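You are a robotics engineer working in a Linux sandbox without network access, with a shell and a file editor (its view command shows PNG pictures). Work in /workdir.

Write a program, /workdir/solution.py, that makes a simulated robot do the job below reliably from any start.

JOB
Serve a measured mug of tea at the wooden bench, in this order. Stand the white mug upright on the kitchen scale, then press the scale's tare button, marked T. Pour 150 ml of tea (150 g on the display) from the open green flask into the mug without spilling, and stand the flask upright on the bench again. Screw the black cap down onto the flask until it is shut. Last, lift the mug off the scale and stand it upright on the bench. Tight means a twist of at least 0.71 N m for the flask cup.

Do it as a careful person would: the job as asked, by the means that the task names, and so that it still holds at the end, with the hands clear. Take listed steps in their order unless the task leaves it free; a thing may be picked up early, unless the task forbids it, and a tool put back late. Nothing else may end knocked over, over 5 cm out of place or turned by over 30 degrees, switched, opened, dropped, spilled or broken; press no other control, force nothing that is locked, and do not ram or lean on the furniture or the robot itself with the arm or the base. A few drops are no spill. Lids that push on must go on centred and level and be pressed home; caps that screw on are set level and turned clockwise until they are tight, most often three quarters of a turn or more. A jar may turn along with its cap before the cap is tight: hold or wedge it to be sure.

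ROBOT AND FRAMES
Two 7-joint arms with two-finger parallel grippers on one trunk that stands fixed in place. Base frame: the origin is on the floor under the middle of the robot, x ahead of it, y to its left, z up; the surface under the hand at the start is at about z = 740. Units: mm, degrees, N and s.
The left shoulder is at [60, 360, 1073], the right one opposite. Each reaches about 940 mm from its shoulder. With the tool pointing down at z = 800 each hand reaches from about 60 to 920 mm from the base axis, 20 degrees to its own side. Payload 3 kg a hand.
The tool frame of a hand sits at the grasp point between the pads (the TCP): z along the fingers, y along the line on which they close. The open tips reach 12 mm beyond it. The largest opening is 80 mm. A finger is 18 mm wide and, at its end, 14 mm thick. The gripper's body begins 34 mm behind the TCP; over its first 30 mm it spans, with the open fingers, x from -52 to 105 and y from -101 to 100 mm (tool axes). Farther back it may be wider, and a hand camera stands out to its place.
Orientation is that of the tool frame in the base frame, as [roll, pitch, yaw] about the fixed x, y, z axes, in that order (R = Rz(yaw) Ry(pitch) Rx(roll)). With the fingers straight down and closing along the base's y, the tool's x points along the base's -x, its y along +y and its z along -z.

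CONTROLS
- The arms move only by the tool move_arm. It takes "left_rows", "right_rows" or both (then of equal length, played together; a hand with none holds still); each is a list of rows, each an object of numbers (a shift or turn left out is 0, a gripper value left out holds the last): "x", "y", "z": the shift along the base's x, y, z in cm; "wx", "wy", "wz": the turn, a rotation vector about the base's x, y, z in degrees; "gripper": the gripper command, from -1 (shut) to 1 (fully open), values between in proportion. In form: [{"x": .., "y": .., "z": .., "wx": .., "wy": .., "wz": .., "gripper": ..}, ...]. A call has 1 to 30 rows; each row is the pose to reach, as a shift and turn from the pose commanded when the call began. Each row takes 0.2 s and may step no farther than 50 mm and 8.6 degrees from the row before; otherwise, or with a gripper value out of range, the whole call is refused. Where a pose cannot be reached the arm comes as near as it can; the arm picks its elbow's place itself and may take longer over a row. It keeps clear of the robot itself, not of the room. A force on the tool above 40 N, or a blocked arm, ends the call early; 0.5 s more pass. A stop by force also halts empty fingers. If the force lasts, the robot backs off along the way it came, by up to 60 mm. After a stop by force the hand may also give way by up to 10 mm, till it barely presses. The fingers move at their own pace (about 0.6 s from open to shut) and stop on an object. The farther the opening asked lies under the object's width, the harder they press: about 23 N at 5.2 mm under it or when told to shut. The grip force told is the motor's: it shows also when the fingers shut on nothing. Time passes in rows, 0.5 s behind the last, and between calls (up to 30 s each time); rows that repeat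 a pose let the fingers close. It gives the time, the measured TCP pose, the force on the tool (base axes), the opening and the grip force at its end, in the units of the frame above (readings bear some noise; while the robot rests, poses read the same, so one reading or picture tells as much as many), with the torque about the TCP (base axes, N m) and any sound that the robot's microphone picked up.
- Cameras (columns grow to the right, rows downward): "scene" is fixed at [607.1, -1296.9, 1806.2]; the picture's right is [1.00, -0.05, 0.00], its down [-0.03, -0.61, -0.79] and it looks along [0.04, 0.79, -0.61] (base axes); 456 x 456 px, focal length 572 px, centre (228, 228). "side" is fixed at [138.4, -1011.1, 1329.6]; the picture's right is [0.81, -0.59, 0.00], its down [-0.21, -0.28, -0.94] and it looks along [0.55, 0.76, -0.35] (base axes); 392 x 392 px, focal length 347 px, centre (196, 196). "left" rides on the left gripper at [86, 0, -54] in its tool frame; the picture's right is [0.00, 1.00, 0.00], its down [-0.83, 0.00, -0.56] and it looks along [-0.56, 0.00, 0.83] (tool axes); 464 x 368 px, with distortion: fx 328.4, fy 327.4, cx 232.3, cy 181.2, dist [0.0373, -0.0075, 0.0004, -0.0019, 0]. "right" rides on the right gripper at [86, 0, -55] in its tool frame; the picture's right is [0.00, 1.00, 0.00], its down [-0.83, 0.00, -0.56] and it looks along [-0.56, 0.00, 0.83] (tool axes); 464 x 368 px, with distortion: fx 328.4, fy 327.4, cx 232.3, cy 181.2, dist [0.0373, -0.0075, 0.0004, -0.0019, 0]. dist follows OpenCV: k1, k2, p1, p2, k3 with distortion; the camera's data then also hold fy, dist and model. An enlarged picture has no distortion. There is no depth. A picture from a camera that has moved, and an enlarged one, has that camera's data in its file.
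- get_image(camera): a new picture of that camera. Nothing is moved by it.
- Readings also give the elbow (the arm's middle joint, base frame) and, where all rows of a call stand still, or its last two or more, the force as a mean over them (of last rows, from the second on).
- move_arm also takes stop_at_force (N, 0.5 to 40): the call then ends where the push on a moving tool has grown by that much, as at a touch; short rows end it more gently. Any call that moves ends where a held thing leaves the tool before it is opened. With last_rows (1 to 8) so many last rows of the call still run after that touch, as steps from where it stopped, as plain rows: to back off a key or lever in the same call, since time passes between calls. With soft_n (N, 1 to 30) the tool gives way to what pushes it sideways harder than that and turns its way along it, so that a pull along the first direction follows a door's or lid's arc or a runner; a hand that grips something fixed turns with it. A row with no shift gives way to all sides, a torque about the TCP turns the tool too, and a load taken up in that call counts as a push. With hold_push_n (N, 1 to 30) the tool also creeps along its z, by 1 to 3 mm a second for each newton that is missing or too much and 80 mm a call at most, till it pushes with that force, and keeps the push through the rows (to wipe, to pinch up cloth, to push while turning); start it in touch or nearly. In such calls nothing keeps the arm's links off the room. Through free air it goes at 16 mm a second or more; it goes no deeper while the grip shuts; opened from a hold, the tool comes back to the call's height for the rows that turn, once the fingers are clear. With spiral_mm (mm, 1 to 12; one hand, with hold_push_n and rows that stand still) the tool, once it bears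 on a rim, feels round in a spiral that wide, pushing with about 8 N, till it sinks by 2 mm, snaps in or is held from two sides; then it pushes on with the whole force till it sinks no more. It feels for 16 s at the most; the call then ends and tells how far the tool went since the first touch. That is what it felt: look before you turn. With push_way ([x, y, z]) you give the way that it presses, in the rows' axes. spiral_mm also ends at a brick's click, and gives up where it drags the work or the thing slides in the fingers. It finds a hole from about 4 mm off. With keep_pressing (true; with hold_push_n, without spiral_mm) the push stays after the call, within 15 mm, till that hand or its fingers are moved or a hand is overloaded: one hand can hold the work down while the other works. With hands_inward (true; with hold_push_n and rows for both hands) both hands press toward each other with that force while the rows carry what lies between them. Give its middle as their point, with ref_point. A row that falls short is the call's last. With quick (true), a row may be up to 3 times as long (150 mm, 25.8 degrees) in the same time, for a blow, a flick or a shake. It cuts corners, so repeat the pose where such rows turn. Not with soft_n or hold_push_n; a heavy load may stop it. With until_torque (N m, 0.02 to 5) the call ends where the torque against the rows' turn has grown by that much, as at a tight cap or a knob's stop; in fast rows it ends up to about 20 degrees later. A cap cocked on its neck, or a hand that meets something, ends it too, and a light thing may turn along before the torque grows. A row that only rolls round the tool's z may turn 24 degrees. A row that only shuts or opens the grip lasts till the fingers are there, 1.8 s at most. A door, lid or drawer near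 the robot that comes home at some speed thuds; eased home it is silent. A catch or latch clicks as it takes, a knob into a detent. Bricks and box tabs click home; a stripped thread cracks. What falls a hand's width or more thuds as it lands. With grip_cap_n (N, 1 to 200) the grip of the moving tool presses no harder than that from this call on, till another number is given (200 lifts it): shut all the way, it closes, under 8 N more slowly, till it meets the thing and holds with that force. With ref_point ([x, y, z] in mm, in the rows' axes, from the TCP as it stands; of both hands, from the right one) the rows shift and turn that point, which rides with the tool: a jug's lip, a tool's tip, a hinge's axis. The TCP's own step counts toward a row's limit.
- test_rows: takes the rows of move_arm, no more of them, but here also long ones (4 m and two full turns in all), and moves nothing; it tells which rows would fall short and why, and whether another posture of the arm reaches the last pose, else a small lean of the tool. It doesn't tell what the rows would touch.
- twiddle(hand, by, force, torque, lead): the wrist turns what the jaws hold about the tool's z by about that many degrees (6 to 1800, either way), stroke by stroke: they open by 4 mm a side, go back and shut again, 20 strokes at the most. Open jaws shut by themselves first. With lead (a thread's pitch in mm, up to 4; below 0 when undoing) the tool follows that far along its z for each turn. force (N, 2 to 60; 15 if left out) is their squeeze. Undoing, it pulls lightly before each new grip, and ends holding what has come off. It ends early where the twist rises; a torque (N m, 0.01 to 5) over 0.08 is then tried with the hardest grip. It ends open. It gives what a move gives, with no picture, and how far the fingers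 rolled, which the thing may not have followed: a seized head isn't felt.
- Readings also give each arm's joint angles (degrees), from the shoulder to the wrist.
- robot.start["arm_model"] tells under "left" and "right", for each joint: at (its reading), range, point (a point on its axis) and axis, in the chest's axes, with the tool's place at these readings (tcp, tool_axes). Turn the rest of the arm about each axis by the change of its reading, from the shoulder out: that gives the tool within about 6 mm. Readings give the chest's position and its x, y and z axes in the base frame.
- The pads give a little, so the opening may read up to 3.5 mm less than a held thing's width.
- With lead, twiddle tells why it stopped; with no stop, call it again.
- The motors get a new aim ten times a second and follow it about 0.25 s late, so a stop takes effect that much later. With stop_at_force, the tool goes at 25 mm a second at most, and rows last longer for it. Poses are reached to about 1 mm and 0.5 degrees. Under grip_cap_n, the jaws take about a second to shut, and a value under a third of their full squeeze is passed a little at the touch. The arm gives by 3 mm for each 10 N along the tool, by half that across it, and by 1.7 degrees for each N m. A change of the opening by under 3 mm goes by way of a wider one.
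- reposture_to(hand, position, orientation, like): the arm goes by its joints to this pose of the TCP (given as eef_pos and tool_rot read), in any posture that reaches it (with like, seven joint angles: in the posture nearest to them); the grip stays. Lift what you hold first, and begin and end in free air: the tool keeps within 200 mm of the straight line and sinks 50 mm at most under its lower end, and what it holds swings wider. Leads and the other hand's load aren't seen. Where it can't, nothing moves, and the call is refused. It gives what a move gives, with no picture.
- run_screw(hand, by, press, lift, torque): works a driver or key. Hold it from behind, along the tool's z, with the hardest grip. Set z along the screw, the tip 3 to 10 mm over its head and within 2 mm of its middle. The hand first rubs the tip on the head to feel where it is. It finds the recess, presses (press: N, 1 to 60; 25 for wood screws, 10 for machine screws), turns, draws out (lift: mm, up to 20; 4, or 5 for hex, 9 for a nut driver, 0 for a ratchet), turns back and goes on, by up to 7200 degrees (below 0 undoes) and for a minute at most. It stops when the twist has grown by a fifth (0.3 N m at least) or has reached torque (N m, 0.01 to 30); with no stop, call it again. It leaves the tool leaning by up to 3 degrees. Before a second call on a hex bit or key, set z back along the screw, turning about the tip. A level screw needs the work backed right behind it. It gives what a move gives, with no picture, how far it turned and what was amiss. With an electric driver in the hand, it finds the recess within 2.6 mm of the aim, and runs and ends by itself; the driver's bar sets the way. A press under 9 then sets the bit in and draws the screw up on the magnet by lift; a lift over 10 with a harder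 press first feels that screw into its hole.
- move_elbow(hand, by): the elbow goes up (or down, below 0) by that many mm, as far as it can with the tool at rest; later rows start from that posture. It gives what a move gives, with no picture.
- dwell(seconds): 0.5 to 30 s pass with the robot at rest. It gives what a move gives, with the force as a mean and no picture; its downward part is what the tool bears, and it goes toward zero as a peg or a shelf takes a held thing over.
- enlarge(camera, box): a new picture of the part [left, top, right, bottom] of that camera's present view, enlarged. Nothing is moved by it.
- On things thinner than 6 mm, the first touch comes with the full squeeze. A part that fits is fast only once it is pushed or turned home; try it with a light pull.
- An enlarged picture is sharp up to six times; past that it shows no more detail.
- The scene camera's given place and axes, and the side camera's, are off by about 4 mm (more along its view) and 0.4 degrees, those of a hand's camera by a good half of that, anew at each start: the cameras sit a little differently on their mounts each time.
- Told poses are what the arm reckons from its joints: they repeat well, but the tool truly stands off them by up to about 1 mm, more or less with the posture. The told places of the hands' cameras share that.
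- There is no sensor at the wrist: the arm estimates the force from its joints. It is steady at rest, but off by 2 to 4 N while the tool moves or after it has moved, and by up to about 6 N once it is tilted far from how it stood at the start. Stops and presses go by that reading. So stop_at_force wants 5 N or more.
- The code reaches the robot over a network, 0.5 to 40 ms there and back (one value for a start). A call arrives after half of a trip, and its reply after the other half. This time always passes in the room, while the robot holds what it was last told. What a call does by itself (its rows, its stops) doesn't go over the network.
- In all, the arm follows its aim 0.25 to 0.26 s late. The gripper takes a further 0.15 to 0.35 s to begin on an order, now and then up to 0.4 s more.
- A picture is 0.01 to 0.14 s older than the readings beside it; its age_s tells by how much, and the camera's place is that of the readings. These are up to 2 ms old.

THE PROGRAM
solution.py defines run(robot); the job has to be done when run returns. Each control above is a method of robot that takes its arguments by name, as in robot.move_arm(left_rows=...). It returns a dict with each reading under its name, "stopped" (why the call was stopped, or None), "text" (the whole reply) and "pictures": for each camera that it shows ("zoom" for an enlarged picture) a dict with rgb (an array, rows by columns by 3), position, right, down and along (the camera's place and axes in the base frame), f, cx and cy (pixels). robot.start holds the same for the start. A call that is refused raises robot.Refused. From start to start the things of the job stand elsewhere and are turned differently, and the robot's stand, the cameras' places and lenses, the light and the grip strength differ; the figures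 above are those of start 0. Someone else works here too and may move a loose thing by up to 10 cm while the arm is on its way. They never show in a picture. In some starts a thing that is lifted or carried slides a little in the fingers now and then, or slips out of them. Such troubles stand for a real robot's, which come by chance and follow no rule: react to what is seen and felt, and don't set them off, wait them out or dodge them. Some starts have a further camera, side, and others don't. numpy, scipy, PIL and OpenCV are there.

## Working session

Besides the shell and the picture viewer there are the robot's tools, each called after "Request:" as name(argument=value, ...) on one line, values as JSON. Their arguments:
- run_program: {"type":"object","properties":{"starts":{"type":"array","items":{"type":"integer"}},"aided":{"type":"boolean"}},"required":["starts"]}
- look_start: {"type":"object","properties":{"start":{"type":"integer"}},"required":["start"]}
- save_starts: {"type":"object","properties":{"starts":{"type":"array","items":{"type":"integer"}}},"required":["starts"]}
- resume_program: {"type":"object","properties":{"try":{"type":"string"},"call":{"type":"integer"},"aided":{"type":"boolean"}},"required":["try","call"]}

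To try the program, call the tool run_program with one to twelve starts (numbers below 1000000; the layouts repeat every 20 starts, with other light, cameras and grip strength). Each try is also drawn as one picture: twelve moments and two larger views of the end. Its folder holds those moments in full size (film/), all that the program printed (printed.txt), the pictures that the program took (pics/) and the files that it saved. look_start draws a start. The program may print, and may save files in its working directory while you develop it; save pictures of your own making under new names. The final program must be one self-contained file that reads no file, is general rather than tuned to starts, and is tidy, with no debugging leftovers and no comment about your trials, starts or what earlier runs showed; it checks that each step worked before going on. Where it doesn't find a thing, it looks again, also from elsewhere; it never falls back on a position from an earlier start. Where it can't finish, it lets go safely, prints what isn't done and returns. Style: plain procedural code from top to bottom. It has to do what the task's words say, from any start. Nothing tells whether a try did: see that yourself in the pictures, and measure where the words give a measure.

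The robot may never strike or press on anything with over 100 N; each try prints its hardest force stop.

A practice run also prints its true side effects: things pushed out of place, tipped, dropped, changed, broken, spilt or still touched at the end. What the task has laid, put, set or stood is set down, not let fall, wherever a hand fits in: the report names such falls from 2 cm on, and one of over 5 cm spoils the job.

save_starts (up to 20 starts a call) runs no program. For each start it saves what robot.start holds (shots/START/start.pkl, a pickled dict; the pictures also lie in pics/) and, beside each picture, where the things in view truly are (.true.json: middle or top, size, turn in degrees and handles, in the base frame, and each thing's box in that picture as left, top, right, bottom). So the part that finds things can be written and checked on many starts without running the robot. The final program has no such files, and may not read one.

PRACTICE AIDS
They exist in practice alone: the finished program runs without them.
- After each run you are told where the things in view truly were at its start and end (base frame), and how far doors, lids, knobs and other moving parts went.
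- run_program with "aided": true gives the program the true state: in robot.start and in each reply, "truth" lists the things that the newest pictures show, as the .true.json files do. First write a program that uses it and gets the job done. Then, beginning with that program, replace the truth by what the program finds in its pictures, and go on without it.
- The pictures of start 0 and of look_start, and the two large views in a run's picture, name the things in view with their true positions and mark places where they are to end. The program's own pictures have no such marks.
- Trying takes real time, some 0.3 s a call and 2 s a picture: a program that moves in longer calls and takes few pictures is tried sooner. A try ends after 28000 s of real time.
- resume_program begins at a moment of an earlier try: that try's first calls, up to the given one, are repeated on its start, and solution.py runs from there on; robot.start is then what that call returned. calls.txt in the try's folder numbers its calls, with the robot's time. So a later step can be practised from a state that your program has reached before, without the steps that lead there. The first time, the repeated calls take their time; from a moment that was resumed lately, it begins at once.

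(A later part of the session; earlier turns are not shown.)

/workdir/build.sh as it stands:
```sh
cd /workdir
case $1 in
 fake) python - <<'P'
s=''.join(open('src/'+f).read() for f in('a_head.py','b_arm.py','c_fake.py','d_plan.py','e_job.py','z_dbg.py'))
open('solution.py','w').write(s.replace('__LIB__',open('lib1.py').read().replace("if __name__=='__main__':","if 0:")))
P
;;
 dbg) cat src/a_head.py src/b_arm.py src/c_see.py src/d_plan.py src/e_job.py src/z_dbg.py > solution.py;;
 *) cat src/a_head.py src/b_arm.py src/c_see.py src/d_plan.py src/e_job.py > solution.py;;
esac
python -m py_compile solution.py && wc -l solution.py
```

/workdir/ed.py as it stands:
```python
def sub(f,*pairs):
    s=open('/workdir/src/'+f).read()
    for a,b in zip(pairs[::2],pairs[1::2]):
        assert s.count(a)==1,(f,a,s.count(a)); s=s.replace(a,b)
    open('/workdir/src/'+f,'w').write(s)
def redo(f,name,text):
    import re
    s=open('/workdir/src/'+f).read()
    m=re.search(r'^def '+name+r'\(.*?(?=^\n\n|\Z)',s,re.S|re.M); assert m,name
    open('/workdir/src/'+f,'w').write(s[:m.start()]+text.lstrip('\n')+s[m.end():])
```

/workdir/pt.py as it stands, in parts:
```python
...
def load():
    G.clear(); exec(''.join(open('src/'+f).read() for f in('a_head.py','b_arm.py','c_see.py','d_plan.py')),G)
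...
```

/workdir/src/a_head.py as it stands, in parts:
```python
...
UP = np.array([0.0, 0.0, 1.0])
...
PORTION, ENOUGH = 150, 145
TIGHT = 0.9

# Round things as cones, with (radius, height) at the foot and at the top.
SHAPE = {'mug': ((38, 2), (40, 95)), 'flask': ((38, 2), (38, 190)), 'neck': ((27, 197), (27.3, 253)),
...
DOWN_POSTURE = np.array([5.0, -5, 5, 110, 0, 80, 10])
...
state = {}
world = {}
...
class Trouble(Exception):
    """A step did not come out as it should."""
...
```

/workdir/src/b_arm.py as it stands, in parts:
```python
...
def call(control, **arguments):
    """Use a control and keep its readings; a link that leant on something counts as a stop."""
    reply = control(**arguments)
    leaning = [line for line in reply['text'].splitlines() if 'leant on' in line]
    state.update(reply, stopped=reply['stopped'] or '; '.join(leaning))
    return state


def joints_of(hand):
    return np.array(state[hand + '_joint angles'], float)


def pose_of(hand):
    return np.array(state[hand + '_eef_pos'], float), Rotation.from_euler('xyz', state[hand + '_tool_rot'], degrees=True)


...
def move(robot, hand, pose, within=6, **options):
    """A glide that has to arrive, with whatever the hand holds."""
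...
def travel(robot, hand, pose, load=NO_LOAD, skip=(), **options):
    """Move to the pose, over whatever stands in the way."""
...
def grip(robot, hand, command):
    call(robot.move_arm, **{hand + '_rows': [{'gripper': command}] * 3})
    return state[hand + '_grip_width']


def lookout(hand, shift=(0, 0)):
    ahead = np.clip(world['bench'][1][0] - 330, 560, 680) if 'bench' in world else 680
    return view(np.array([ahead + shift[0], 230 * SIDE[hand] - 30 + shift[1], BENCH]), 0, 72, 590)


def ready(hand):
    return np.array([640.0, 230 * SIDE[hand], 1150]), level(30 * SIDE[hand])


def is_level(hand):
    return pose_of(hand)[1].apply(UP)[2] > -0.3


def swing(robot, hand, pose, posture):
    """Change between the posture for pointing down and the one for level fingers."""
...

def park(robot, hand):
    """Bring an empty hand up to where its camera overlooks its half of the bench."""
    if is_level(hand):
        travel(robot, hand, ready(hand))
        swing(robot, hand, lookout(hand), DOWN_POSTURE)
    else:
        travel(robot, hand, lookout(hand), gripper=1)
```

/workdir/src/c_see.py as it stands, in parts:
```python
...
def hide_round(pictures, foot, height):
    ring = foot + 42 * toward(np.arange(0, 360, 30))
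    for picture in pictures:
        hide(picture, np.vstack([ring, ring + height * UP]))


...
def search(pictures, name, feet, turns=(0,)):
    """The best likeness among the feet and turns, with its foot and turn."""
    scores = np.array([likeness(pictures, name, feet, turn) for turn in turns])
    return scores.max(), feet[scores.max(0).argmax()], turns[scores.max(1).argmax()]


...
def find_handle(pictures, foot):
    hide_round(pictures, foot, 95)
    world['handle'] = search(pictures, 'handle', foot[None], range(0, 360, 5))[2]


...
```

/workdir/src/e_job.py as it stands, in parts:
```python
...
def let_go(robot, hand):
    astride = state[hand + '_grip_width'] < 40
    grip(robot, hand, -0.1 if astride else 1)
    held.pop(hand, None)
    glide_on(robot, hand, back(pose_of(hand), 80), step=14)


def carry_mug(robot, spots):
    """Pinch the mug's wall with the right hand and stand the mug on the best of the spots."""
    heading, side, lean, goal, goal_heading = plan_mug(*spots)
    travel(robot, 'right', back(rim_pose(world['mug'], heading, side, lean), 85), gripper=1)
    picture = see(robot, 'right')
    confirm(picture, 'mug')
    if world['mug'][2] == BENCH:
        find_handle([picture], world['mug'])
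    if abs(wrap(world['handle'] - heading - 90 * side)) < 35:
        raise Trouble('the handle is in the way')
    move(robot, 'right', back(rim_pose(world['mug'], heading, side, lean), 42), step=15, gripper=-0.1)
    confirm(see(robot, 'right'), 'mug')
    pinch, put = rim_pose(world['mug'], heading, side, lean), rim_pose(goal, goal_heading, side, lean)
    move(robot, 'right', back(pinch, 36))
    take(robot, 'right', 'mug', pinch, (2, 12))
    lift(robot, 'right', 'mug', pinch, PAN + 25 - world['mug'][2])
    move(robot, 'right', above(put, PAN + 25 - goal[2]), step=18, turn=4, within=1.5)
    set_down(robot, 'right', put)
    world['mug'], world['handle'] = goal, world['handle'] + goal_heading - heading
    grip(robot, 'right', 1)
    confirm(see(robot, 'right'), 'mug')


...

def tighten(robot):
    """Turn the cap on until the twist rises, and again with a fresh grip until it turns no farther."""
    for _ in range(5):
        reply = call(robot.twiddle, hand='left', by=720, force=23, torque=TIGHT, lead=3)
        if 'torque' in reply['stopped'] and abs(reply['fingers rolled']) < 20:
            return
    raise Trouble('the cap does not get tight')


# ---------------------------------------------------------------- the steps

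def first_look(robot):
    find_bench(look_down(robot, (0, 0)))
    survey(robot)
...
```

```bash
cd /workdir; cut -c1-230 runs/014_start29/log.txt | grep -av "run_tea\|   read"; python - <<'P'
import pickle
S=pickle.load(open('shots/0/start.pkl','rb')); print(S['arm_model']['left']['range'])
P
```

```text
1 1s first_look/look_down l p=565,200,1225 F=0,-1,-1 w=80.0 q=9,5,7,87,4,103,17
2 2s first_look/look_down r p=564,-259,1228 F=-2,-1,2 w=80.0 q=7,3,3,90,3,103,10
3 pic left first_look/look_down
4 pic right first_look/look_down
5 pic left first_look/survey/look_down
6 pic right first_look/survey/look_down
   FIND flask s=0.47 [655. 132. 740.] e=2
   FIND scale s=0.93 [ 721. -102.  758.] e=2
   FIND mug s=0.80 [ 625. -426.  740.] e=1
   HANDLE 355 true -9.0 s=0.76
   FIND cap s=0.60 [667. 252. 740.] e=4
7 13s mug_on_scale/carry_mug/travel/move r p=617,-390,904 F=0,-2,-0 w=80.0 q=-1,15,-2,125,1,40,-17
8 pic right mug_on_scale/carry_mug
   MEASURE mug s=0.73 [ 626.3 -424.6  740. ] e=[1.  0.4 0. ]
   HANDLE 355 true -9.0 s=0.30
9 15s mug_on_scale/carry_mug/move r p=618,-389,861 F=-1,-1,1 w=35.8 q=-1,20,-2,125,1,34,-17
10 pic right mug_on_scale/carry_mug
   MEASURE mug s=0.68 [ 625.9 -424.6  740. ] e=[0.7 0.4 0. ]
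11 16s mug_on_scale/carry_mug/move r p=617,-388,857 F=-0,-2,1 w=35.8 q=-1,21,-2,126,1,34,-17
12 18s mug_on_scale/carry_mug/take r p=617,-389,819 F=1,-0,2 w=35.8 q=-1,26,-2,125,1,29,-17
13 20s mug_on_scale/carry_mug/take/grip r p=617,-389,820 F=1,-2,2 w=4.8 q=-1,26,-2,125,1,29,-17
14 21s mug_on_scale/carry_mug/lift/move r p=618,-388,863 F=-0,-1,-3 w=4.8 q=-1,20,-2,126,2,34,-18 IN=-17,-43,34 tilt=2
15 25s mug_on_scale/carry_mug/move r p=708,-68,863 F=1,-1,-3 w=4.8 q=20,42,5,87,-4,50,5 IN=-17,-42,33 tilt=2
16 28s mug_on_scale/carry_mug/set_down r p=708,-67,839 F=1,-1,-2 w=4.8 q=21,45,4,87,-4,48,6 IN=-17,-43,33 tilt=1 [stopped: stopped in row 9 (right hand): the force on the tool changed by as much as was asked; the commanded pose no
17 29s mug_on_scale/carry_mug/set_down/let_go/grip r p=708,-67,839 F=1,-1,1 w=35.8 q=21,45,4,87,-4,48,6 IN=-16,-41,34 tilt=0
18 31s mug_on_scale/carry_mug/set_down/let_go r p=708,-68,919 F=-0,-2,1 w=35.8 q=20,38,5,86,-4,56,5
19 33s mug_on_scale/carry_mug/grip r p=708,-68,919 F=-0,-2,0 w=80.0 q=20,38,5,86,-4,56,5
20 pic right mug_on_scale/carry_mug
   MEASURE mug s=0.74 [720.9 -99.8 758. ] e=[ 1.8 -0.1  0. ]
21 36s mug_on_scale/watch_display/travel/move r p=514,-204,1009 F=0,-3,1 w=80.0 q=12,-9,7,139,4,46,-30
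22 pic right mug_on_scale/watch_display
   MEASURE scale s=0.81 [ 722.4 -100.9  758. ] e=[ 0.4 -0.9  0. ]
   MEASURE mug s=0.73 [722.3 -98.9 758. ] e=[3.3 0.8 0. ]
24 37s tare/watch_display/travel/move r p=516,-203,1011 F=0,-2,-0 w=80.0 q=12,-8,7,138,4,46,-29
25 pic right tare/watch_display
   MEASURE scale s=0.81 [ 722.7 -100.3  758. ] e=[ 0.7 -0.3  0. ]
   MEASURE mug s=0.73 [722.6 -98.4 758. ] e=[3.6 1.3 0. ]
27 40s tare/travel/move r p=621,-151,814 F=-0,0,1 w=0.0 q=10,30,9,122,5,21,-46
28 41s tare/move r p=621,-151,786 F=0,-2,0 w=0.0 q=10,34,10,121,5,18,-47
29 43s tare r p=621,-150,772 F=0,-2,2 w=0.0 q=10,36,9,120,4,17,-47 [stopped: stopped in row 10 (right hand): the force on the tool changed by as much as was asked; the commanded pose now lies on the row's line, as far along as ] [
30 44s tare/move r p=621,-152,833 F=1,-1,1 w=0.0 q=9,28,10,122,5,23,-46
31 46s tare/watch_display/travel/move r p=516,-202,1010 F=0,-1,-1 w=80.0 q=10,-8,9,139,5,46,-30
32 pic right tare/watch_display
   MEASURE scale s=0.81 [ 722.4 -100.4  758. ] e=[ 0.4 -0.4  0. ]
   MEASURE mug s=0.72 [721.9 -98.7 758. ] e=[2.9 1.  0. ]
34 48s tare/steady_reading r p=516,-202,1010 F=-1,0,-0 w=80.0 q=10,-8,9,139,5,46,-30
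36 49s tare/steady_reading r p=516,-202,1010 F=-1,0,-0 w=80.0 q=10,-8,9,139,5,46,-30
38 51s tare/park/travel r p=566,-260,1210 F=-0,-1,-1 w=80.0 q=4,3,6,92,2,101,10
39 52s tare/park/travel/move r p=565,-260,1226 F=-1,-0,0 w=80.0 q=4,3,6,90,3,103,11
40 pic left pour/survey/look_down
41 pic right pour/survey/look_down
   FIND flask s=0.46 [661. 132. 740.] e=5
   FIND cap s=0.60 [667. 252. 740.] e=4
42 57s pour/grip_flask/swing l p=640,230,1150 F=1,1,-2 w=80.0 q=51,-4,-25,133,-114,66,-46
43 59s pour/grip_flask/travel l p=562,98,995 F=0,1,-2 w=80.0 q=59,13,-14,137,-111,75,-27
44 60s pour/grip_flask/travel/move l p=562,97,875 F=-0,0,-2 w=80.0 q=59,32,-13,131,-110,77,-14
45 pic left pour/grip_flask
   MEASURE flask s=0.39 [656.2 134.4 740. ] e=[0.2 0.4 0. ]
46 62s pour/grip_flask/move l p=600,115,875 F=0,0,-3 w=80.0 q=56,34,-16,128,-115,74,-14
47 pic left pour/grip_flask
   MEASURE flask s=0.29 [655.6 134.2 740. ] e=[-0.4  0.2  0. ]
48 63s pour/grip_flask/move l p=609,117,875 F=1,1,-2 w=80.0 q=55,34,-16,126,-115,73,-14
49 63s pour/grip_flask/move l p=608,118,875 F=0,1,-2 w=80.0 q=56,34,-16,127,-115,73,-14
50 64s pour/grip_flask/move l p=609,117,875 F=0,0,-2 w=80.0 q=55,34,-16,126,-115,73,-14
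51 66s pour/grip_flask/take l p=651,133,875 F=1,1,-3 w=80.0 q=52,37,-18,122,-118,70,-14
52 68s pour/grip_flask/take/grip l p=651,132,875 F=2,-0,-3 w=72.0 q=52,37,-18,122,-119,70,-14
53 69s pour/lift/move l p=651,133,920 F=-1,-0,-9 w=72.0 q=52,30,-18,124,-119,68,-18 IN=-9,-0,5 tilt=0
54 71s pour/travel/move l p=670,47,920 F=-0,1,-9 w=72.0 q=54,37,-15,112,-113,68,-26 IN=-9,0,6 tilt=0
55 72s pour/watch_display/travel r p=565,-260,1211 F=-2,-1,0 w=80.0 q=4,2,6,93,3,101,10
56 74s pour/watch_display/travel/move r p=516,-202,1009 F=0,-2,0 w=80.0 q=10,-8,9,139,4,46,-30
57 pic right pour/watch_display
   MEASURE scale s=0.80 [ 722.4 -100.   758. ] e=[ 0.4 -0.   0. ]
   MEASURE mug s=0.71 [722.6 -98.3 758. ] e=[3.6 1.3 0. ]
59 pic left pour
60 76s pour/move l p=672,41,925 F=0,1,-10 w=72.0 q=55,37,-16,111,-112,67,-45 IN=-8,0,5 tilt=19
61 78s pour/move l p=675,32,913 F=-1,1,-8 w=72.0 q=56,40,-17,108,-111,66,-66 IN=-9,0,5 tilt=40
62 79s pour/move l p=678,23,885 F=-0,0,-10 w=72.0 q=57,45,-17,105,-109,66,-85 IN=-9,0,6 tilt=60
63 pic left pour
64 80s pour/move l p=678,23,886 F=-1,0,-9 w=72.0 q=57,45,-17,105,-109,66,-85 IN=-9,0,5 tilt=60
155 114s pour/move l p=676,27,886 F=1,0,-7 w=72.0 q=58,44,-19,106,-109,66,-104 IN=-9,0,5 tilt=79
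156 114s pour/steady_reading r p=516,-203,1010 F=-0,-0,-0 w=80.0 q=10,-8,9,139,4,46,-30
158 116s pour/steady_reading r p=516,-203,1010 F=-0,0,-0 w=80.0 q=10,-8,9,139,4,46,-30
PRINT POURED 151 83.55578742687311
160 118s pour l p=678,24,901 F=-0,0,-8 w=72.0 q=56,42,-17,106,-109,66,-76 IN=-8,0,5 tilt=50
161 120s pour l p=673,40,923 F=-1,0,-9 w=72.0 q=55,38,-16,111,-112,67,-51 IN=-9,0,5 tilt=25
162 122s pour l p=670,47,920 F=-1,1,-9 w=72.0 q=53,37,-14,112,-113,68,-25 IN=-8,0,5 tilt=0
163 pic left pour
164 122s pour/steady_reading r p=516,-202,1010 F=0,-1,-0 w=80.0 q=10,-8,9,139,4,46,-30
166 124s pour/steady_reading r p=516,-202,1010 F=-0,-1,-0 w=80.0 q=10,-8,9,139,4,46,-30
168 126s pour/park/travel r p=566,-260,1211 F=-2,-2,-0 w=80.0 q=4,3,6,92,2,101,10
169 126s pour/park/travel/move r p=564,-260,1225 F=-2,-4,-1 w=80.0 q=4,3,6,90,3,103,10
170 129s pour/stand_flask/travel/move l p=575,60,920 F=-0,0,-8 w=72.0 q=58,25,-14,134,-126,71,-14 IN=-9,-1,5 tilt=1
171 132s pour/stand_flask/set_down l p=575,59,875 F=-1,2,-7 w=72.0 q=60,32,-15,131,-126,73,-10 IN=-8,-1,5 tilt=0 [stopped: stopped in row 14 (left hand): the force on the tool changed by as much as was asked; the commanded pose no
172 133s pour/stand_flask/set_down/let_go/grip l p=574,59,875 F=-1,1,-2 w=80.0 q=60,32,-15,131,-126,73,-10 IN=-9,0,6 tilt=0
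173 135s pour/stand_flask/set_down/let_go l p=495,53,875 F=1,2,-3 w=80.0 q=65,28,-11,140,-118,80,-9
174 pic left pour/stand_flask
   MEASURE flask s=0.41 [580.2  59.4 740. ] e=[0.2 0.4 0. ]
175 137s pour/stand_flask/park/travel l p=495,53,1035 F=-0,1,-3 w=80.0 q=63,0,-12,147,-119,72,-29
176 139s pour/stand_flask/park/travel/move l p=640,230,1151 F=0,0,-2 w=80.0 q=49,-4,-22,133,-114,66,-45
177 142s pour/stand_flask/park/swing l p=565,200,1227 F=-0,-0,-0 w=80.0 q=9,6,8,86,4,104,17
178 pic left close_flask/survey/look_down
179 pic right close_flask/survey/look_down
   FIND flask s=0.52 [583.  60. 740.] e=3
   FIND cap s=0.63 [673. 252. 740.] e=4
180 148s close_flask/grip_flask/swing r p=640,-230,1150 F=1,-2,-0 w=80.0 q=54,-4,-28,133,-114,66,-46
181 151s close_flask/grip_flask/travel r p=478,62,985 F=1,-2,0 w=80.0 q=75,18,-14,132,-112,73,-27
182 152s close_flask/grip_flask/travel/move r p=478,62,825 F=0,-4,2 w=80.0 q=74,42,-12,122,-110,76,-12
183 pic right close_flask/grip_flask
   MEASURE flask s=0.63 [579.2  59.4 740. ] e=[-0.8  0.4  0. ]
184 154s close_flask/grip_flask/move r p=519,60,825 F=-0,-3,1 w=80.0 q=72,44,-14,118,-114,73,-13
185 pic right close_flask/grip_flask
   MEASURE flask s=0.65 [579.   59.4 740. ] e=[-1.   0.4  0. ]
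186 154s close_flask/grip_flask/move r p=529,61,825 F=-0,-4,-0 w=80.0 q=71,45,-14,117,-115,73,-13
187 157s close_flask/grip_flask/take r p=574,60,825 F=-1,-3,1 w=80.0 q=67,47,-16,112,-117,69,-14
188 158s close_flask/grip_flask/take/grip r p=574,59,825 F=-0,-2,1 w=74.2 q=67,47,-16,112,-117,69,-13
189 160s close_flask/travel/move l p=578,60,1068 F=-1,-1,-1 w=80.0 q=16,9,15,107,-3,64,2
190 pic left close_flask
   MEASURE neck s=0.50 [579.2  59.8 740. ] e=[-0.8  0.8  0. ]
191 163s close_flask/take_cap/travel l p=674,252,997 F=0,0,-1 w=80.0 q=5,17,5,107,-2,56,1
192 164s close_flask/take_cap/travel/move l p=674,252,875 F=-1,1,0 w=80.0 q=6,28,4,111,-3,41,2
193 pic left close_flask/take_cap
   MEASURE cap s=0.69 [670.  250.3 740. ] e=[0.  0.3 0. ]
194 166s close_flask/take_cap/move l p=670,251,830 F=0,-0,-1 w=80.0 q=6,32,4,112,-3,36,2
195 pic left close_flask/take_cap
   MEASURE cap s=0.68 [670.2 250.2 740. ] e=[0.2 0.2 0. ]
196 167s close_flask/take_cap/move l p=670,250,824 F=-0,-0,-1 w=80.0 q=6,33,4,111,-3,36,3
197 167s close_flask/take_cap/move l p=669,250,824 F=-1,0,-1 w=80.0 q=6,33,4,112,-4,36,2
198 168s close_flask/take_cap/move l p=671,250,824 F=-0,-0,-2 w=80.0 q=6,33,4,111,-4,36,2
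199 170s close_flask/take_cap/take l p=670,250,788 F=-1,0,-1 w=80.0 q=7,37,4,110,-4,32,3
200 172s close_flask/take_cap/take/grip l p=670,250,788 F=-1,-0,-1 w=72.1 q=7,37,3,110,-4,33,3
201 173s close_flask/take_cap/lift/move l p=671,250,818 F=-1,-0,-2 w=72.1 q=6,34,4,111,-3,35,3 IN=-0,-0,14 tilt=0
202 176s close_flask/screw_on/travel l p=670,250,1099 F=-1,-1,-2 w=72.1 q=6,11,5,100,-1,69,1 IN=0,-0,15 tilt=0
203 179s close_flask/screw_on/travel l p=578,60,1097 F=-1,0,-1 w=72.1 q=16,8,15,104,-2,68,2 IN=-1,-0,14 tilt=0
204 180s close_flask/screw_on/travel/move l p=580,59,1061 F=-1,0,-2 w=72.1 q=16,10,15,108,-3,63,2 IN=-1,-0,15 tilt=0
205 181s close_flask/screw_on/travel/move l p=579,60,1062 F=-0,1,-2 w=72.1 q=16,10,15,108,-3,63,2 IN=-0,0,15 tilt=0
206 pic left close_flask/screw_on
   MEASURE cap s=0.47 [ 579.1   59.7 1014.3] e=[ 0.1 -0.3  0.3]
207 182s close_flask/screw_on/move l p=579,60,1048 F=0,-0,-2 w=72.1 q=16,10,15,109,-3,61,2 IN=0,0,14 tilt=0
208 182s close_flask/screw_on/move l p=579,60,1049 F=-0,-0,-2 w=72.1 q=16,10,15,109,-3,61,2 IN=0,0,15 tilt=0
209 183s close_flask/screw_on/move l p=579,61,1048 F=-1,-1,-2 w=72.1 q=16,10,14,109,-3,61,2 IN=-0,-0,15 tilt=0
210 187s close_flask/screw_on l p=580,60,991 F=-1,0,-1 w=72.1 q=17,14,14,113,-4,54,3 IN=-1,-0,15 tilt=0 [stopped: stopped in row 16 (left hand): the force on the tool changed by as much as was asked; the commanded pose now lies on
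211 189s close_flask/screw_on l p=580,59,991 F=-3,1,9 w=72.1 q=17,14,14,113,-4,54,3 IN=-0,-0,15 tilt=0
212 190s close_flask/screw_on l p=580,59,989 F=1,0,4 w=71.8 q=20,14,10,113,-3,53,41
213 195s close_flask/screw_on l p=578,58,988 F=-6,-2,9 w=71.8 q=4,16,28,113,-9,54,-114
214 219s close_flask/tighten l p=577,58,986 F=-1,0,-1 w=80.0 q=7,15,24,113,-7,53,-79 [stopped: the twist at the wrist rose to the torque asked for] [fingers rolled: 180.0] [strokes: 4]
215 231s close_flask/tighten l p=577,58,987 F=0,0,-1 w=80.0 q=6,15,26,113,-8,53,-89 [stopped: the twist at the wrist rose to the torque asked for] [fingers rolled: 1.0] [strokes: 2]
216 232s close_flask/let_go/grip l p=577,58,987 F=0,0,-1 w=80.0 q=6,15,26,113,-8,53,-89
217 234s close_flask/let_go l p=577,58,1067 F=-1,1,-2 w=80.0 q=5,10,26,108,-4,64,-91
218 pic left close_flask
   MEASURE cap s=0.59 [577.5  60.  939.8] e=[0.5 1.  0.8]
PRINT CAP [-1.76012485e+00  1.76973221e-01  1.99769383e+02]
219 235s close_flask/let_go/grip r p=574,59,825 F=-3,-2,1 w=80.0 q=67,47,-16,112,-117,69,-14
220 237s close_flask/let_go r p=494,61,825 F=-0,-1,-0 w=80.0 q=73,43,-12,121,-112,76,-12
221 241s close_flask/park/travel/move l p=565,200,1226 F=-0,0,-2 w=80.0 q=3,6,14,86,4,103,17
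222 243s close_flask/park/travel r p=494,61,1066 F=-1,-3,-1 w=80.0 q=73,8,-14,132,-112,70,-36
223 246s close_flask/park/travel/move r p=640,-230,1149 F=-1,-1,0 w=80.0 q=53,-4,-27,133,-114,66,-45
224 249s close_flask/park/swing r p=566,-260,1226 F=-1,-2,-0 w=80.0 q=14,3,-5,90,3,103,10
225 254s mug_on_bench/carry_mug/travel/move r p=724,-134,923 F=-1,-0,-1 w=80.0 q=20,36,-1,89,0,55,17
226 pic right mug_on_bench/carry_mug
   MEASURE mug s=0.78 [721.2 -99.1 758. ] e=[2.2 0.5 0. ]
227 255s mug_on_bench/carry_mug/move r p=723,-137,879 F=0,-3,0 w=36.4 q=19,39,-1,90,1,51,17
228 pic right mug_on_bench/carry_mug
   MEASURE mug s=0.71 [721.1 -99.2 758. ] e=[2.1 0.4 0. ]
229 256s mug_on_bench/carry_mug/move r p=721,-136,874 F=1,-3,0 w=36.4 q=19,39,-1,91,1,49,16
230 259s mug_on_bench/carry_mug/take r p=722,-137,838 F=0,0,0 w=36.4 q=19,43,-1,91,1,47,17
231 260s mug_on_bench/carry_mug/take/grip r p=722,-136,839 F=-0,0,2 w=5.2 q=19,43,-0,91,1,46,16
232 261s mug_on_bench/carry_mug/lift/move r p=723,-136,862 F=-0,-2,-6 w=5.0 q=20,41,-1,90,0,50,17 IN=-18,34,34 tilt=2
233 264s mug_on_bench/carry_mug/move r p=722,-357,864 F=0,-2,-5 w=5.0 q=3,34,-3,102,2,44,-5 IN=-18,34,34 tilt=1
234 268s mug_on_bench/carry_mug/set_down r p=723,-358,822 F=-1,-1,-3 w=5.0 q=2,39,-2,101,3,40,-5 IN=-19,35,34 tilt=1 [stopped: stopped in row 13 (right hand): the force on the tool changed by as much as was asked; the commanded po
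235 269s mug_on_bench/carry_mug/set_down/let_go/grip r p=723,-358,822 F=-1,-1,0 w=36.0 q=2,39,-2,101,3,40,-5 IN=-19,34,35 tilt=0
236 271s mug_on_bench/carry_mug/set_down/let_go r p=722,-358,902 F=0,-2,0 w=36.0 q=3,31,-3,101,2,48,-5
237 272s mug_on_bench/carry_mug/grip r p=722,-358,902 F=0,-1,0 w=80.0 q=3,31,-3,101,2,48,-5
238 pic right mug_on_bench/carry_mug
   MEASURE mug s=0.76 [ 721.  -321.9  740. ] e=[ 1.  -0.2  0. ]
239 276s mug_on_bench/park/travel/move r p=565,-260,1226 F=-1,-2,1 w=80.0 q=9,3,1,90,3,103,10
240 pic left mug_on_bench/survey/look_down
241 pic right mug_on_bench/survey/look_down
   FIND mug s=0.78 [ 721. -324.  740.] e=3
   HANDLE 5 true -1.0 s=0.72
PRINT Done: 151 g of tea served, flask shut.
[[-164.0, 164.0], [-99.0, 99.0], [-164.0, 164.0], [6.0, 174.0], [-164.0, 164.0], [-33.0, 179.0], [-209.0, 119.0]]
```

```bash
cd /workdir; python - <<'P'
from ed import *
sub('e_job.py',"""    astride = state[hand + '_grip_width'] < 40
    grip(robot, hand, -0.1 if astride else 1)
""","""    astride = hand == 'right' and not is_level(hand) and state['right_grip_width'] < 40
    grip(robot, hand, ASTRIDE if astride else 1)
""","step=15, gripper=-0.1)","step=15, gripper=ASTRIDE)")
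sub('a_head.py',"TIGHT = 0.9\n","TIGHT = 0.9\nASTRIDE = -0.1\n")
redo('e_job.py','tighten','''
def tighten(robot):
    """Turn the cap on until the twist rises, and again with a fresh grip until it turns no farther."""
    for _ in range(5):
        reply = call(robot.twiddle, hand='left', by=720, force=23, torque=TIGHT, lead=3)
        if not 70 < state['right_grip_width'] < 78:
            raise Trouble('the flask has left the right hand')
        if reply['stopped'] and 'torque' not in reply['stopped']:
            raise Trouble('the turning was stopped: ' + reply['stopped'])
        if reply['stopped'] and abs(reply['fingers rolled']) < 20:
            return
    raise Trouble('the cap does not get tight')
''')
redo('b_arm.py','park','''
def park(robot, hand):
    """Bring an empty hand up to where its camera overlooks its half of the bench."""
    if is_level(hand):
        travel(robot, hand, ready(hand))
        swing(robot, hand, lookout(hand), DOWN_POSTURE)
        return
    place, turn = pose_of(hand)
    wound = joints_of(hand)[6]
    if abs(wound) > 100:
        move(robot, hand, (place + 30 * UP, turn * Rotation.from_euler('z', -0.7 * wound, degrees=True)))
    travel(robot, hand, lookout(hand), gripper=1)
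''')
sub('c_see.py','''    hide_round(pictures, foot, 95)
    world['handle'] = search(pictures, 'handle', foot[None], range(0, 360, 5))[2]
''','''    """Note which way the mug's handle points; where it seems hidden, an earlier sighting stands."""
    hide_round(pictures, foot, 95)
    score, _, turn = search(pictures, 'handle', foot[None], range(0, 360, 5))
    if score > 0.4 or len(pictures) > 1:
        world['handle'] = turn
''')
P
grep -a "tighten" runs/014_start25/log.txt runs/014_start30/log.txt | cut -c1-330 | head; grep -ah "HANDLE" runs/014*/log.txt; sh build.sh dbg
```

```text
runs/014_start25/log.txt:218 230s close_flask/tighten l p=544,38,995 F=1,-2,-0 w=80.1 q=5,12,30,117,-7,52,-36 [stopped: the force on the tool changed by as much as was asked; the commanded pose is now the measured one] [fingers rolled: 100.0] [strokes: 2]
runs/014_start25/log.txt:219 249s close_flask/tighten l p=551,36,995 F=-0,-3,0 w=80.1 q=-4,14,39,116,-11,53,-140 [stopped: the grip shut on nothing] [fingers rolled: 284.0] [strokes: 3]
runs/014_start25/log.txt:220 266s close_flask/tighten l p=551,37,992 F=0,-1,-0 w=0.0 q=-6,15,41,116,-13,53,-160 [stopped: the grip shut on nothing] [fingers rolled: 21.0] [strokes: 1]
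runs/014_start25/log.txt:221 268s close_flask/tighten l p=551,37,992 F=0,-1,-0 w=0.0 q=-6,15,41,116,-13,53,-160 [stopped: the jaws are shut, and hold nothing]
runs/014_start25/log.txt:222 270s close_flask/tighten l p=551,37,992 F=0,-1,-0 w=0.0 q=-6,15,41,116,-13,53,-160 [stopped: the jaws are shut, and hold nothing]
   HANDLE 55 true 52.0 s=0.77
   HANDLE 25 true 52.0 s=0.30
   HANDLE 230 true -127.0 s=0.67
   HANDLE 225 true -127.0 s=0.57
   HANDLE 265 true -94.0 s=0.74
   HANDLE 355 true -9.0 s=0.76
   HANDLE 355 true -9.0 s=0.30
   HANDLE 5 true -1.0 s=0.72
   HANDLE 220 true -136.0 s=0.80
   HANDLE 230 true -136.0 s=0.59
   HANDLE 220 true -140.0 s=0.76
   HANDLE 225 true -140.0 s=0.62
1137 solution.py
```

Request:
run_program(starts=[31,32,33,34,35,36,37,38,39,40,41,42], aided=true)

```text
start 31: the program ran to its end; ended at 281 s after 245 calls; force stops 0; side effects: none; picture: runs/015_start31/film.png
truly, at the start (base frame, mm): mug middle [668.0, -366.0, 787.0], turned 116.0 degrees; kitchen scale pan top [712.0, -50.0, 758.0], turned -90.0 degrees; kitchen scale tare button middle [608.0, -105.0, 759.0], slid to -0.0 (shut 0.0, open 2.0); vacuum flask middle [722.0, 329.0, 866.0], turned -33.0 degrees; side bench top [740.0, 0.0, 740.0], turned 90.0 degrees; flask cup middle [620.0, 300.0, 773.0], turned 90.0 degrees
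truly, at the end (base frame, mm): mug middle [702.0, -40.0, 805.0], turned 129.0 degrees; kitchen scale pan top [712.0, -50.0, 758.0], turned -90.0 degrees; kitchen scale tare button middle [608.0, -105.0, 759.0], slid to -0.0 (shut 0.0, open 2.0); vacuum flask middle [536.0, 103.0, 866.0], turned -64.0 degrees; side bench top [740.0, 0.0, 740.0], turned 90.0 degrees; flask cup middle [536.0, 103.0, 972.0], turned 77.0 degrees
truly, parts that move: kitchen scale tare button slides from 0 (shut) to 2 (open) mm: -0 at the start, -0 to 1.5 on the way, -0 at the end
POURED 153 83.25061632823801
CAP [ -2.8281414   -1.01067534 198.76397993]
While trying to screw the cap on: the left hand fell short by 60 mm.
While trying to screw the cap on: the left hand fell short by 30 mm.
While trying to screw the cap on: the left hand fell short by 31 mm.
While trying to screw the cap on: the left hand fell short by 30 mm.
While letting go: the left hand fell short by 30 mm.
Not done: screw the cap on; stand the mug on the bench.

start 32: the program ran to its end; ended at 285 s after 243 calls; force stops 0; side effects: none; picture: runs/015_start32/film.png
truly, at the start (base frame, mm): mug middle [559.0, -148.0, 787.0], turned -96.0 degrees; kitchen scale pan top [891.0, 0.0, 758.0], turned -90.0 degrees; kitchen scale tare button middle [787.0, -55.0, 759.0], slid to -0.0 (shut 0.0, open 2.0); vacuum flask middle [821.0, 400.0, 866.0], turned 97.0 degrees; side bench top [690.0, 50.0, 740.0], turned 90.0 degrees
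truly, at the end (base frame, mm): mug middle [762.0, -256.0, 787.0], turned -83.0 degrees; kitchen scale pan top [891.0, 0.0, 758.0], turned -90.0 degrees; kitchen scale tare button middle [787.0, -55.0, 759.0], slid to -0.0 (shut 0.0, open 2.0); vacuum flask middle [519.0, 120.0, 866.0], turned 92.0 degrees; side bench top [690.0, 50.0, 740.0], turned 90.0 degrees; flask cup middle [519.0, 120.0, 972.0], turned 81.0 degrees
truly, parts that move: kitchen scale tare button slides from 0 (shut) to 2 (open) mm: -0 at the start, -0 to 1.5 on the way, -0 at the end
POURED 149 83.95913457186333
CAP [-1.96603973e+00 -9.06722362e-02  1.99697542e+02]
Done: 149 g of tea served, flask shut.

start 33: the program ran to its end; ended at 277 s after 250 calls; force stops 0; side effects: none; picture: runs/015_start33/film.png
truly, at the start (base frame, mm): mug middle [725.0, -392.0, 787.0], turned 34.0 degrees; kitchen scale pan top [748.0, -59.0, 758.0], turned -90.0 degrees; kitchen scale tare button middle [644.0, -114.0, 759.0], slid to -0.0 (shut 0.0, open 2.0); vacuum flask middle [513.0, 207.0, 866.0], turned 97.0 degrees; side bench top [690.0, 50.0, 740.0], turned 90.0 degrees; flask cup middle [570.0, 350.0, 773.0], turned 90.0 degrees
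truly, at the end (base frame, mm): mug middle [756.0, -43.0, 805.0], turned 60.0 degrees; kitchen scale pan top [748.0, -59.0, 758.0], turned -90.0 degrees; kitchen scale tare button middle [644.0, -114.0, 759.0], slid to -0.0 (shut 0.0, open 2.0); vacuum flask middle [521.0, 117.0, 866.0], turned 96.0 degrees; side bench top [690.0, 50.0, 740.0], turned 90.0 degrees; flask cup middle [521.0, 117.0, 972.0], turned 71.0 degrees
truly, parts that move: kitchen scale tare button slides from 0 (shut) to 2 (open) mm: -0 at the start, -0 to 1.4 on the way, -0 at the end
POURED 150 83.2171617327858
CAP [ -0.48349764  -0.27964525 198.71677814]
While trying to screw the cap on: the left hand fell short by 40 mm.
While trying to screw the cap on: the left hand fell short by 29 mm.
While trying to screw the cap on: the left hand fell short by 29 mm.
While trying to screw the cap on: the left hand fell short by 28 mm.
While letting go: the left hand fell short by 29 mm.
Not done: screw the cap on; stand the mug on the bench.

start 34: the program ran to its end; ended at 294 s after 247 calls; force stops 0; side effects: none; picture: runs/015_start34/film.png
truly, at the start (base frame, mm): mug middle [513.0, -402.0, 787.0], turned 33.0 degrees; kitchen scale pan top [636.0, -100.0, 758.0], turned -90.0 degrees; kitchen scale tare button middle [532.0, -155.0, 759.0], slid to -0.0 (shut 0.0, open 2.0); vacuum flask middle [489.0, 259.0, 866.0], turned 133.0 degrees; side bench top [740.0, -50.0, 740.0], turned 90.0 degrees; flask cup middle [620.0, 250.0, 773.0], turned 90.0 degrees
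truly, at the end (base frame, mm): mug middle [653.0, -309.0, 787.0], turned 50.0 degrees; kitchen scale pan top [636.0, -100.0, 758.0], turned -90.0 degrees; kitchen scale tare button middle [532.0, -155.0, 759.0], slid to -0.0 (shut 0.0, open 2.0); vacuum flask middle [526.0, 69.0, 866.0], turned 103.0 degrees; side bench top [740.0, -50.0, 740.0], turned 90.0 degrees; flask cup middle [526.0, 69.0, 972.0], turned 83.0 degrees
truly, parts that move: kitchen scale tare button slides from 0 (shut) to 2 (open) mm: -0 at the start, -0 to 1.5 on the way, -0 at the end
POURED 154 83.72403406938108
While trying to pour the tea: the flask has moved by 19 mm.
CAP [-4.63772759e-01 -3.58592848e-02  1.99616041e+02]
Done: 154 g of tea served, flask shut.

start 35: the program ran to its end; ended at 282 s after 237 calls; force stops 0; side effects: none; picture: runs/015_start35/film.png
truly, at the start (base frame, mm): mug middle [541.0, -274.0, 787.0], turned 16.0 degrees; kitchen scale pan top [798.0, -206.0, 758.0], turned -90.0 degrees; kitchen scale tare button middle [694.0, -261.0, 759.0], slid to -0.0 (shut 0.0, open 2.0); vacuum flask middle [658.0, -41.0, 866.0], turned -134.0 degrees; side bench top [740.0, 0.0, 740.0], turned 90.0 degrees; flask cup middle [620.0, 300.0, 773.0], turned 90.0 degrees
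truly, at the end (base frame, mm): mug middle [775.0, -445.0, 787.0], turned -6.0 degrees; kitchen scale pan top [798.0, -206.0, 758.0], turned -90.0 degrees; kitchen scale tare button middle [694.0, -261.0, 759.0], slid to -0.0 (shut 0.0, open 2.0); vacuum flask middle [663.0, 42.0, 866.0], turned -121.0 degrees; side bench top [740.0, 0.0, 740.0], turned 90.0 degrees; flask cup middle [663.0, 42.0, 972.0], turned 80.0 degrees
truly, parts that move: kitchen scale tare button slides from 0 (shut) to 2 (open) mm: -0 at the start, -0 to 1.4 on the way, -0 at the end
POURED 155 83.69396559807079
CAP [ 1.79137027e-01 -1.22001970e-01  1.98750793e+02]
Done: 155 g of tea served, flask shut.

start 36: the program ran to its end; ended at 257 s after 253 calls; force stops 0; side effects: flask tipped; spilled 344 ml or g; something was spilt; picture: runs/015_start36/film.png
truly, at the start (base frame, mm): mug middle [736.0, -316.0, 787.0], turned -61.0 degrees; kitchen scale pan top [686.0, 0.0, 758.0], turned -90.0 degrees; kitchen scale tare button middle [582.0, -55.0, 759.0], slid to -0.0 (shut 0.0, open 2.0); vacuum flask middle [466.0, 37.0, 866.0], turned 100.0 degrees; side bench top [690.0, 50.0, 740.0], turned 90.0 degrees; flask cup middle [570.0, 350.0, 773.0], turned 90.0 degrees
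truly, at the end (base frame, mm): mug middle [703.0, 2.0, 805.0], turned -14.0 degrees; kitchen scale pan top [687.0, 0.0, 758.0], turned -90.0 degrees; vacuum flask middle [536.0, 152.0, 777.0], turned 140.0 degrees; side bench top [690.0, 50.0, 740.0], turned 90.0 degrees
truly, parts that move: kitchen scale tare button slides from 0 (shut) to 2 (open) mm: -0 at the start, -0 to 1.4 on the way, -0 at the end
While trying to pour the tea: the flask is empty at 11 g.
While trying to pour the tea: the flask cannot be found.
While trying to pour the tea: the flask cannot be found.
While trying to pour the tea: the flask cannot be found.
Not done: pour the tea; screw the cap on; stand the mug on the bench.

start 37: the program ran to its end; ended at 282 s after 243 calls; force stops 0; side effects: none; picture: runs/015_start37/film.png
truly, at the start (base frame, mm): mug middle [556.0, -386.0, 787.0], turned 47.0 degrees; kitchen scale pan top [720.0, -50.0, 758.0], turned -90.0 degrees; kitchen scale tare button middle [616.0, -105.0, 759.0], slid to -0.0 (shut 0.0, open 2.0); vacuum flask middle [615.0, 201.0, 866.0], turned 78.0 degrees; side bench top [790.0, 0.0, 740.0], turned 90.0 degrees; flask cup middle [670.0, 300.0, 773.0], turned 90.0 degrees
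truly, at the end (base frame, mm): mug middle [734.0, -271.0, 787.0], turned 34.0 degrees; kitchen scale pan top [720.0, -50.0, 758.0], turned -90.0 degrees; kitchen scale tare button middle [616.0, -105.0, 759.0], slid to -0.0 (shut 0.0, open 2.0); vacuum flask middle [579.0, 120.0, 866.0], turned 72.0 degrees; side bench top [790.0, 0.0, 740.0], turned 90.0 degrees; flask cup middle [579.0, 120.0, 972.0], turned 84.0 degrees
truly, parts that move: kitchen scale tare button slides from 0 (shut) to 2 (open) mm: -0 at the start, -0 to 1.6 on the way, -0 at the end
POURED 150 83.55118883581979
CAP [ -2.0656717    0.20815588 199.43447338]
Done: 150 g of tea served, flask shut.

start 38: the program ran to its end; ended at 281 s after 235 calls; force stops 0; side effects: none; picture: runs/015_start38/film.png
truly, at the start (base frame, mm): mug middle [665.0, -400.0, 787.0], turned -73.0 degrees; kitchen scale pan top [848.0, -118.0, 758.0], turned -90.0 degrees; kitchen scale tare button middle [744.0, -173.0, 759.0], slid to -0.0 (shut 0.0, open 2.0); vacuum flask middle [558.0, 151.0, 866.0], turned 151.0 degrees; side bench top [790.0, 50.0, 740.0], turned 90.0 degrees
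truly, at the end (base frame, mm): mug middle [765.0, -374.0, 787.0], turned -71.0 degrees; kitchen scale pan top [848.0, -118.0, 758.0], turned -90.0 degrees; kitchen scale tare button middle [744.0, -173.0, 759.0], slid to -0.0 (shut 0.0, open 2.0); vacuum flask middle [680.0, 102.0, 866.0], turned 160.0 degrees; side bench top [790.0, 50.0, 740.0], turned 90.0 degrees; flask cup middle [680.0, 102.0, 972.0], turned 83.0 degrees
truly, parts that move: kitchen scale tare button slides from 0 (shut) to 2 (open) mm: -0 at the start, -0 to 1.5 on the way, -0 at the end
POURED 150 82.87352734133647
CAP [-1.09809390e+00 -1.46618940e-01  1.99317959e+02]
Done: 150 g of tea served, flask shut.

start 39: the program ran to its end; ended at 275 s after 238 calls; force stops 0; side effects: none; picture: runs/015_start39/film.png
truly, at the start (base frame, mm): mug middle [717.0, -350.0, 787.0], turned -68.0 degrees; kitchen scale pan top [686.0, -50.0, 758.0], turned -90.0 degrees; kitchen scale tare button middle [582.0, -105.0, 759.0], slid to -0.0 (shut 0.0, open 2.0); vacuum flask middle [545.0, 385.0, 866.0], turned 154.0 degrees; side bench top [540.0, 0.0, 740.0], turned 90.0 degrees; flask cup middle [420.0, 300.0, 773.0], turned 90.0 degrees
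truly, at the end (base frame, mm): mug middle [702.0, -55.0, 805.0], turned -24.0 degrees; kitchen scale pan top [686.0, -50.0, 758.0], turned -90.0 degrees; kitchen scale tare button middle [582.0, -105.0, 759.0], slid to -0.0 (shut 0.0, open 2.0); vacuum flask middle [498.0, 96.0, 866.0], turned 101.0 degrees; side bench top [540.0, 0.0, 740.0], turned 90.0 degrees; flask cup middle [498.0, 96.0, 972.0], turned 103.0 degrees
truly, parts that move: kitchen scale tare button slides from 0 (shut) to 2 (open) mm: -0 at the start, -0 to 1.4 on the way, -0 at the end
POURED 153 83.27630403190118
CAP [ -2.71134034  -0.47877586 198.62387962]
While trying to screw the cap on: the left hand fell short by 47 mm.
While trying to screw the cap on: the left hand fell short by 29 mm.
While trying to screw the cap on: the left hand fell short by 28 mm.
While trying to screw the cap on: the left hand fell short by 28 mm.
While letting go: the left hand fell short by 28 mm.
Not done: screw the cap on; stand the mug on the bench.

start 40: the program ran to its end; ended at 360 s after 282 calls; force stops 0; side effects: none; picture: runs/015_start40/film.png
truly, at the start (base frame, mm): mug middle [518.0, -269.0, 787.0], turned -147.0 degrees; kitchen scale pan top [798.0, -2.0, 758.0], turned -90.0 degrees; kitchen scale tare button middle [694.0, -57.0, 759.0], slid to -0.0 (shut 0.0, open 2.0); vacuum flask middle [779.0, 238.0, 866.0], turned 141.0 degrees; side bench top [740.0, 0.0, 740.0], turned 90.0 degrees
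truly, at the end (base frame, mm): mug middle [751.0, -255.0, 787.0], turned -110.0 degrees; kitchen scale pan top [798.0, -2.0, 758.0], turned -90.0 degrees; kitchen scale tare button middle [694.0, -57.0, 759.0], slid to -0.0 (shut 0.0, open 2.0); vacuum flask middle [538.0, 115.0, 866.0], turned 142.0 degrees; side bench top [740.0, 0.0, 740.0], turned 90.0 degrees; flask cup middle [538.0, 115.0, 972.0], turned 85.0 degrees
truly, parts that move: kitchen scale tare button slides from 0 (shut) to 2 (open) mm: -0 at the start, -0 to 1.4 on the way, -0 at the end
While trying to stand the mug on the scale: the mug is not to be seen where it should be.
POURED 149 82.75649222955577
While trying to screw the cap on: the left hand was stopped: stopped in row 9 (left hand): the held thing left the tool; the commanded pose is now the measured one.
CAP [ -2.96501915   0.45707078 199.72259192]
Done: 149 g of tea served, flask shut.

start 41: the program ran to its end; ended at 403 s after 309 calls; force stops 0; side effects: none; picture: runs/015_start41/film.png
truly, at the start (base frame, mm): mug middle [697.0, -223.0, 787.0], turned 100.0 degrees; kitchen scale pan top [913.0, -50.0, 758.0], turned -90.0 degrees; kitchen scale tare button middle [809.0, -105.0, 759.0], slid to -0.0 (shut 0.0, open 2.0); vacuum flask middle [688.0, 105.0, 866.0], turned 50.0 degrees; side bench top [790.0, 0.0, 740.0], turned 90.0 degrees; flask cup middle [670.0, 300.0, 773.0], turned 90.0 degrees
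truly, at the end (base frame, mm): mug middle [906.0, -41.0, 805.0], turned 74.0 degrees; kitchen scale pan top [913.0, -50.0, 758.0], turned -90.0 degrees; kitchen scale tare button middle [809.0, -105.0, 759.0], slid to -0.0 (shut 0.0, open 2.0); vacuum flask middle [604.0, 102.0, 866.0], turned 34.0 degrees; side bench top [790.0, 0.0, 740.0], turned 90.0 degrees
truly, parts that move: kitchen scale tare button slides from 0 (shut) to 2 (open) mm: -0 at the start, -0 to 1.6 on the way, -0 at the end
POURED 153 83.5288939376251
While trying to screw the cap on: the left hand was stopped: stopped in row 11 (left hand): the held thing left the tool; the commanded pose is now the measured one.
While trying to screw the cap on: the cap does not go over the neck.
While trying to screw the cap on: the left hand was stopped: stopped in row 28 (left hand): the held thing left the tool; the commanded pose is now the measured one.
While trying to screw the cap on: the cap does not go over the neck.
Not done: screw the cap on; stand the mug on the bench.

start 42: the program ran to its end; ended at 282 s after 240 calls; force stops 0; side effects: none; picture: runs/015_start42/film.png
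truly, at the start (base frame, mm): mug middle [634.0, -425.0, 787.0], turned -111.0 degrees; kitchen scale pan top [607.0, -100.0, 758.0], turned -90.0 degrees; vacuum flask middle [563.0, 118.0, 866.0], turned 141.0 degrees; side bench top [740.0, -50.0, 740.0], turned 90.0 degrees; flask cup middle [620.0, 250.0, 773.0], turned 90.0 degrees
truly, at the end (base frame, mm): mug middle [628.0, -332.0, 787.0], turned -128.0 degrees; kitchen scale pan top [607.0, -100.0, 758.0], turned -90.0 degrees; kitchen scale tare button middle [503.0, -155.0, 759.0], slid to -0.0 (shut 0.0, open 2.0); vacuum flask middle [518.0, 82.0, 866.0], turned 150.0 degrees; side bench top [740.0, -50.0, 740.0], turned 90.0 degrees; flask cup middle [518.0, 82.0, 972.0], turned 76.0 degrees
truly, parts that move: kitchen scale tare button slides from 0 (shut) to 2 (open) mm: -0 at the start, -0 to 1.5 on the way, -0 at the end
POURED 152 83.66043433753357
CAP [-1.08080478e+00 -5.75385744e-02  1.99274833e+02]
Done: 152 g of tea served, flask shut.
```

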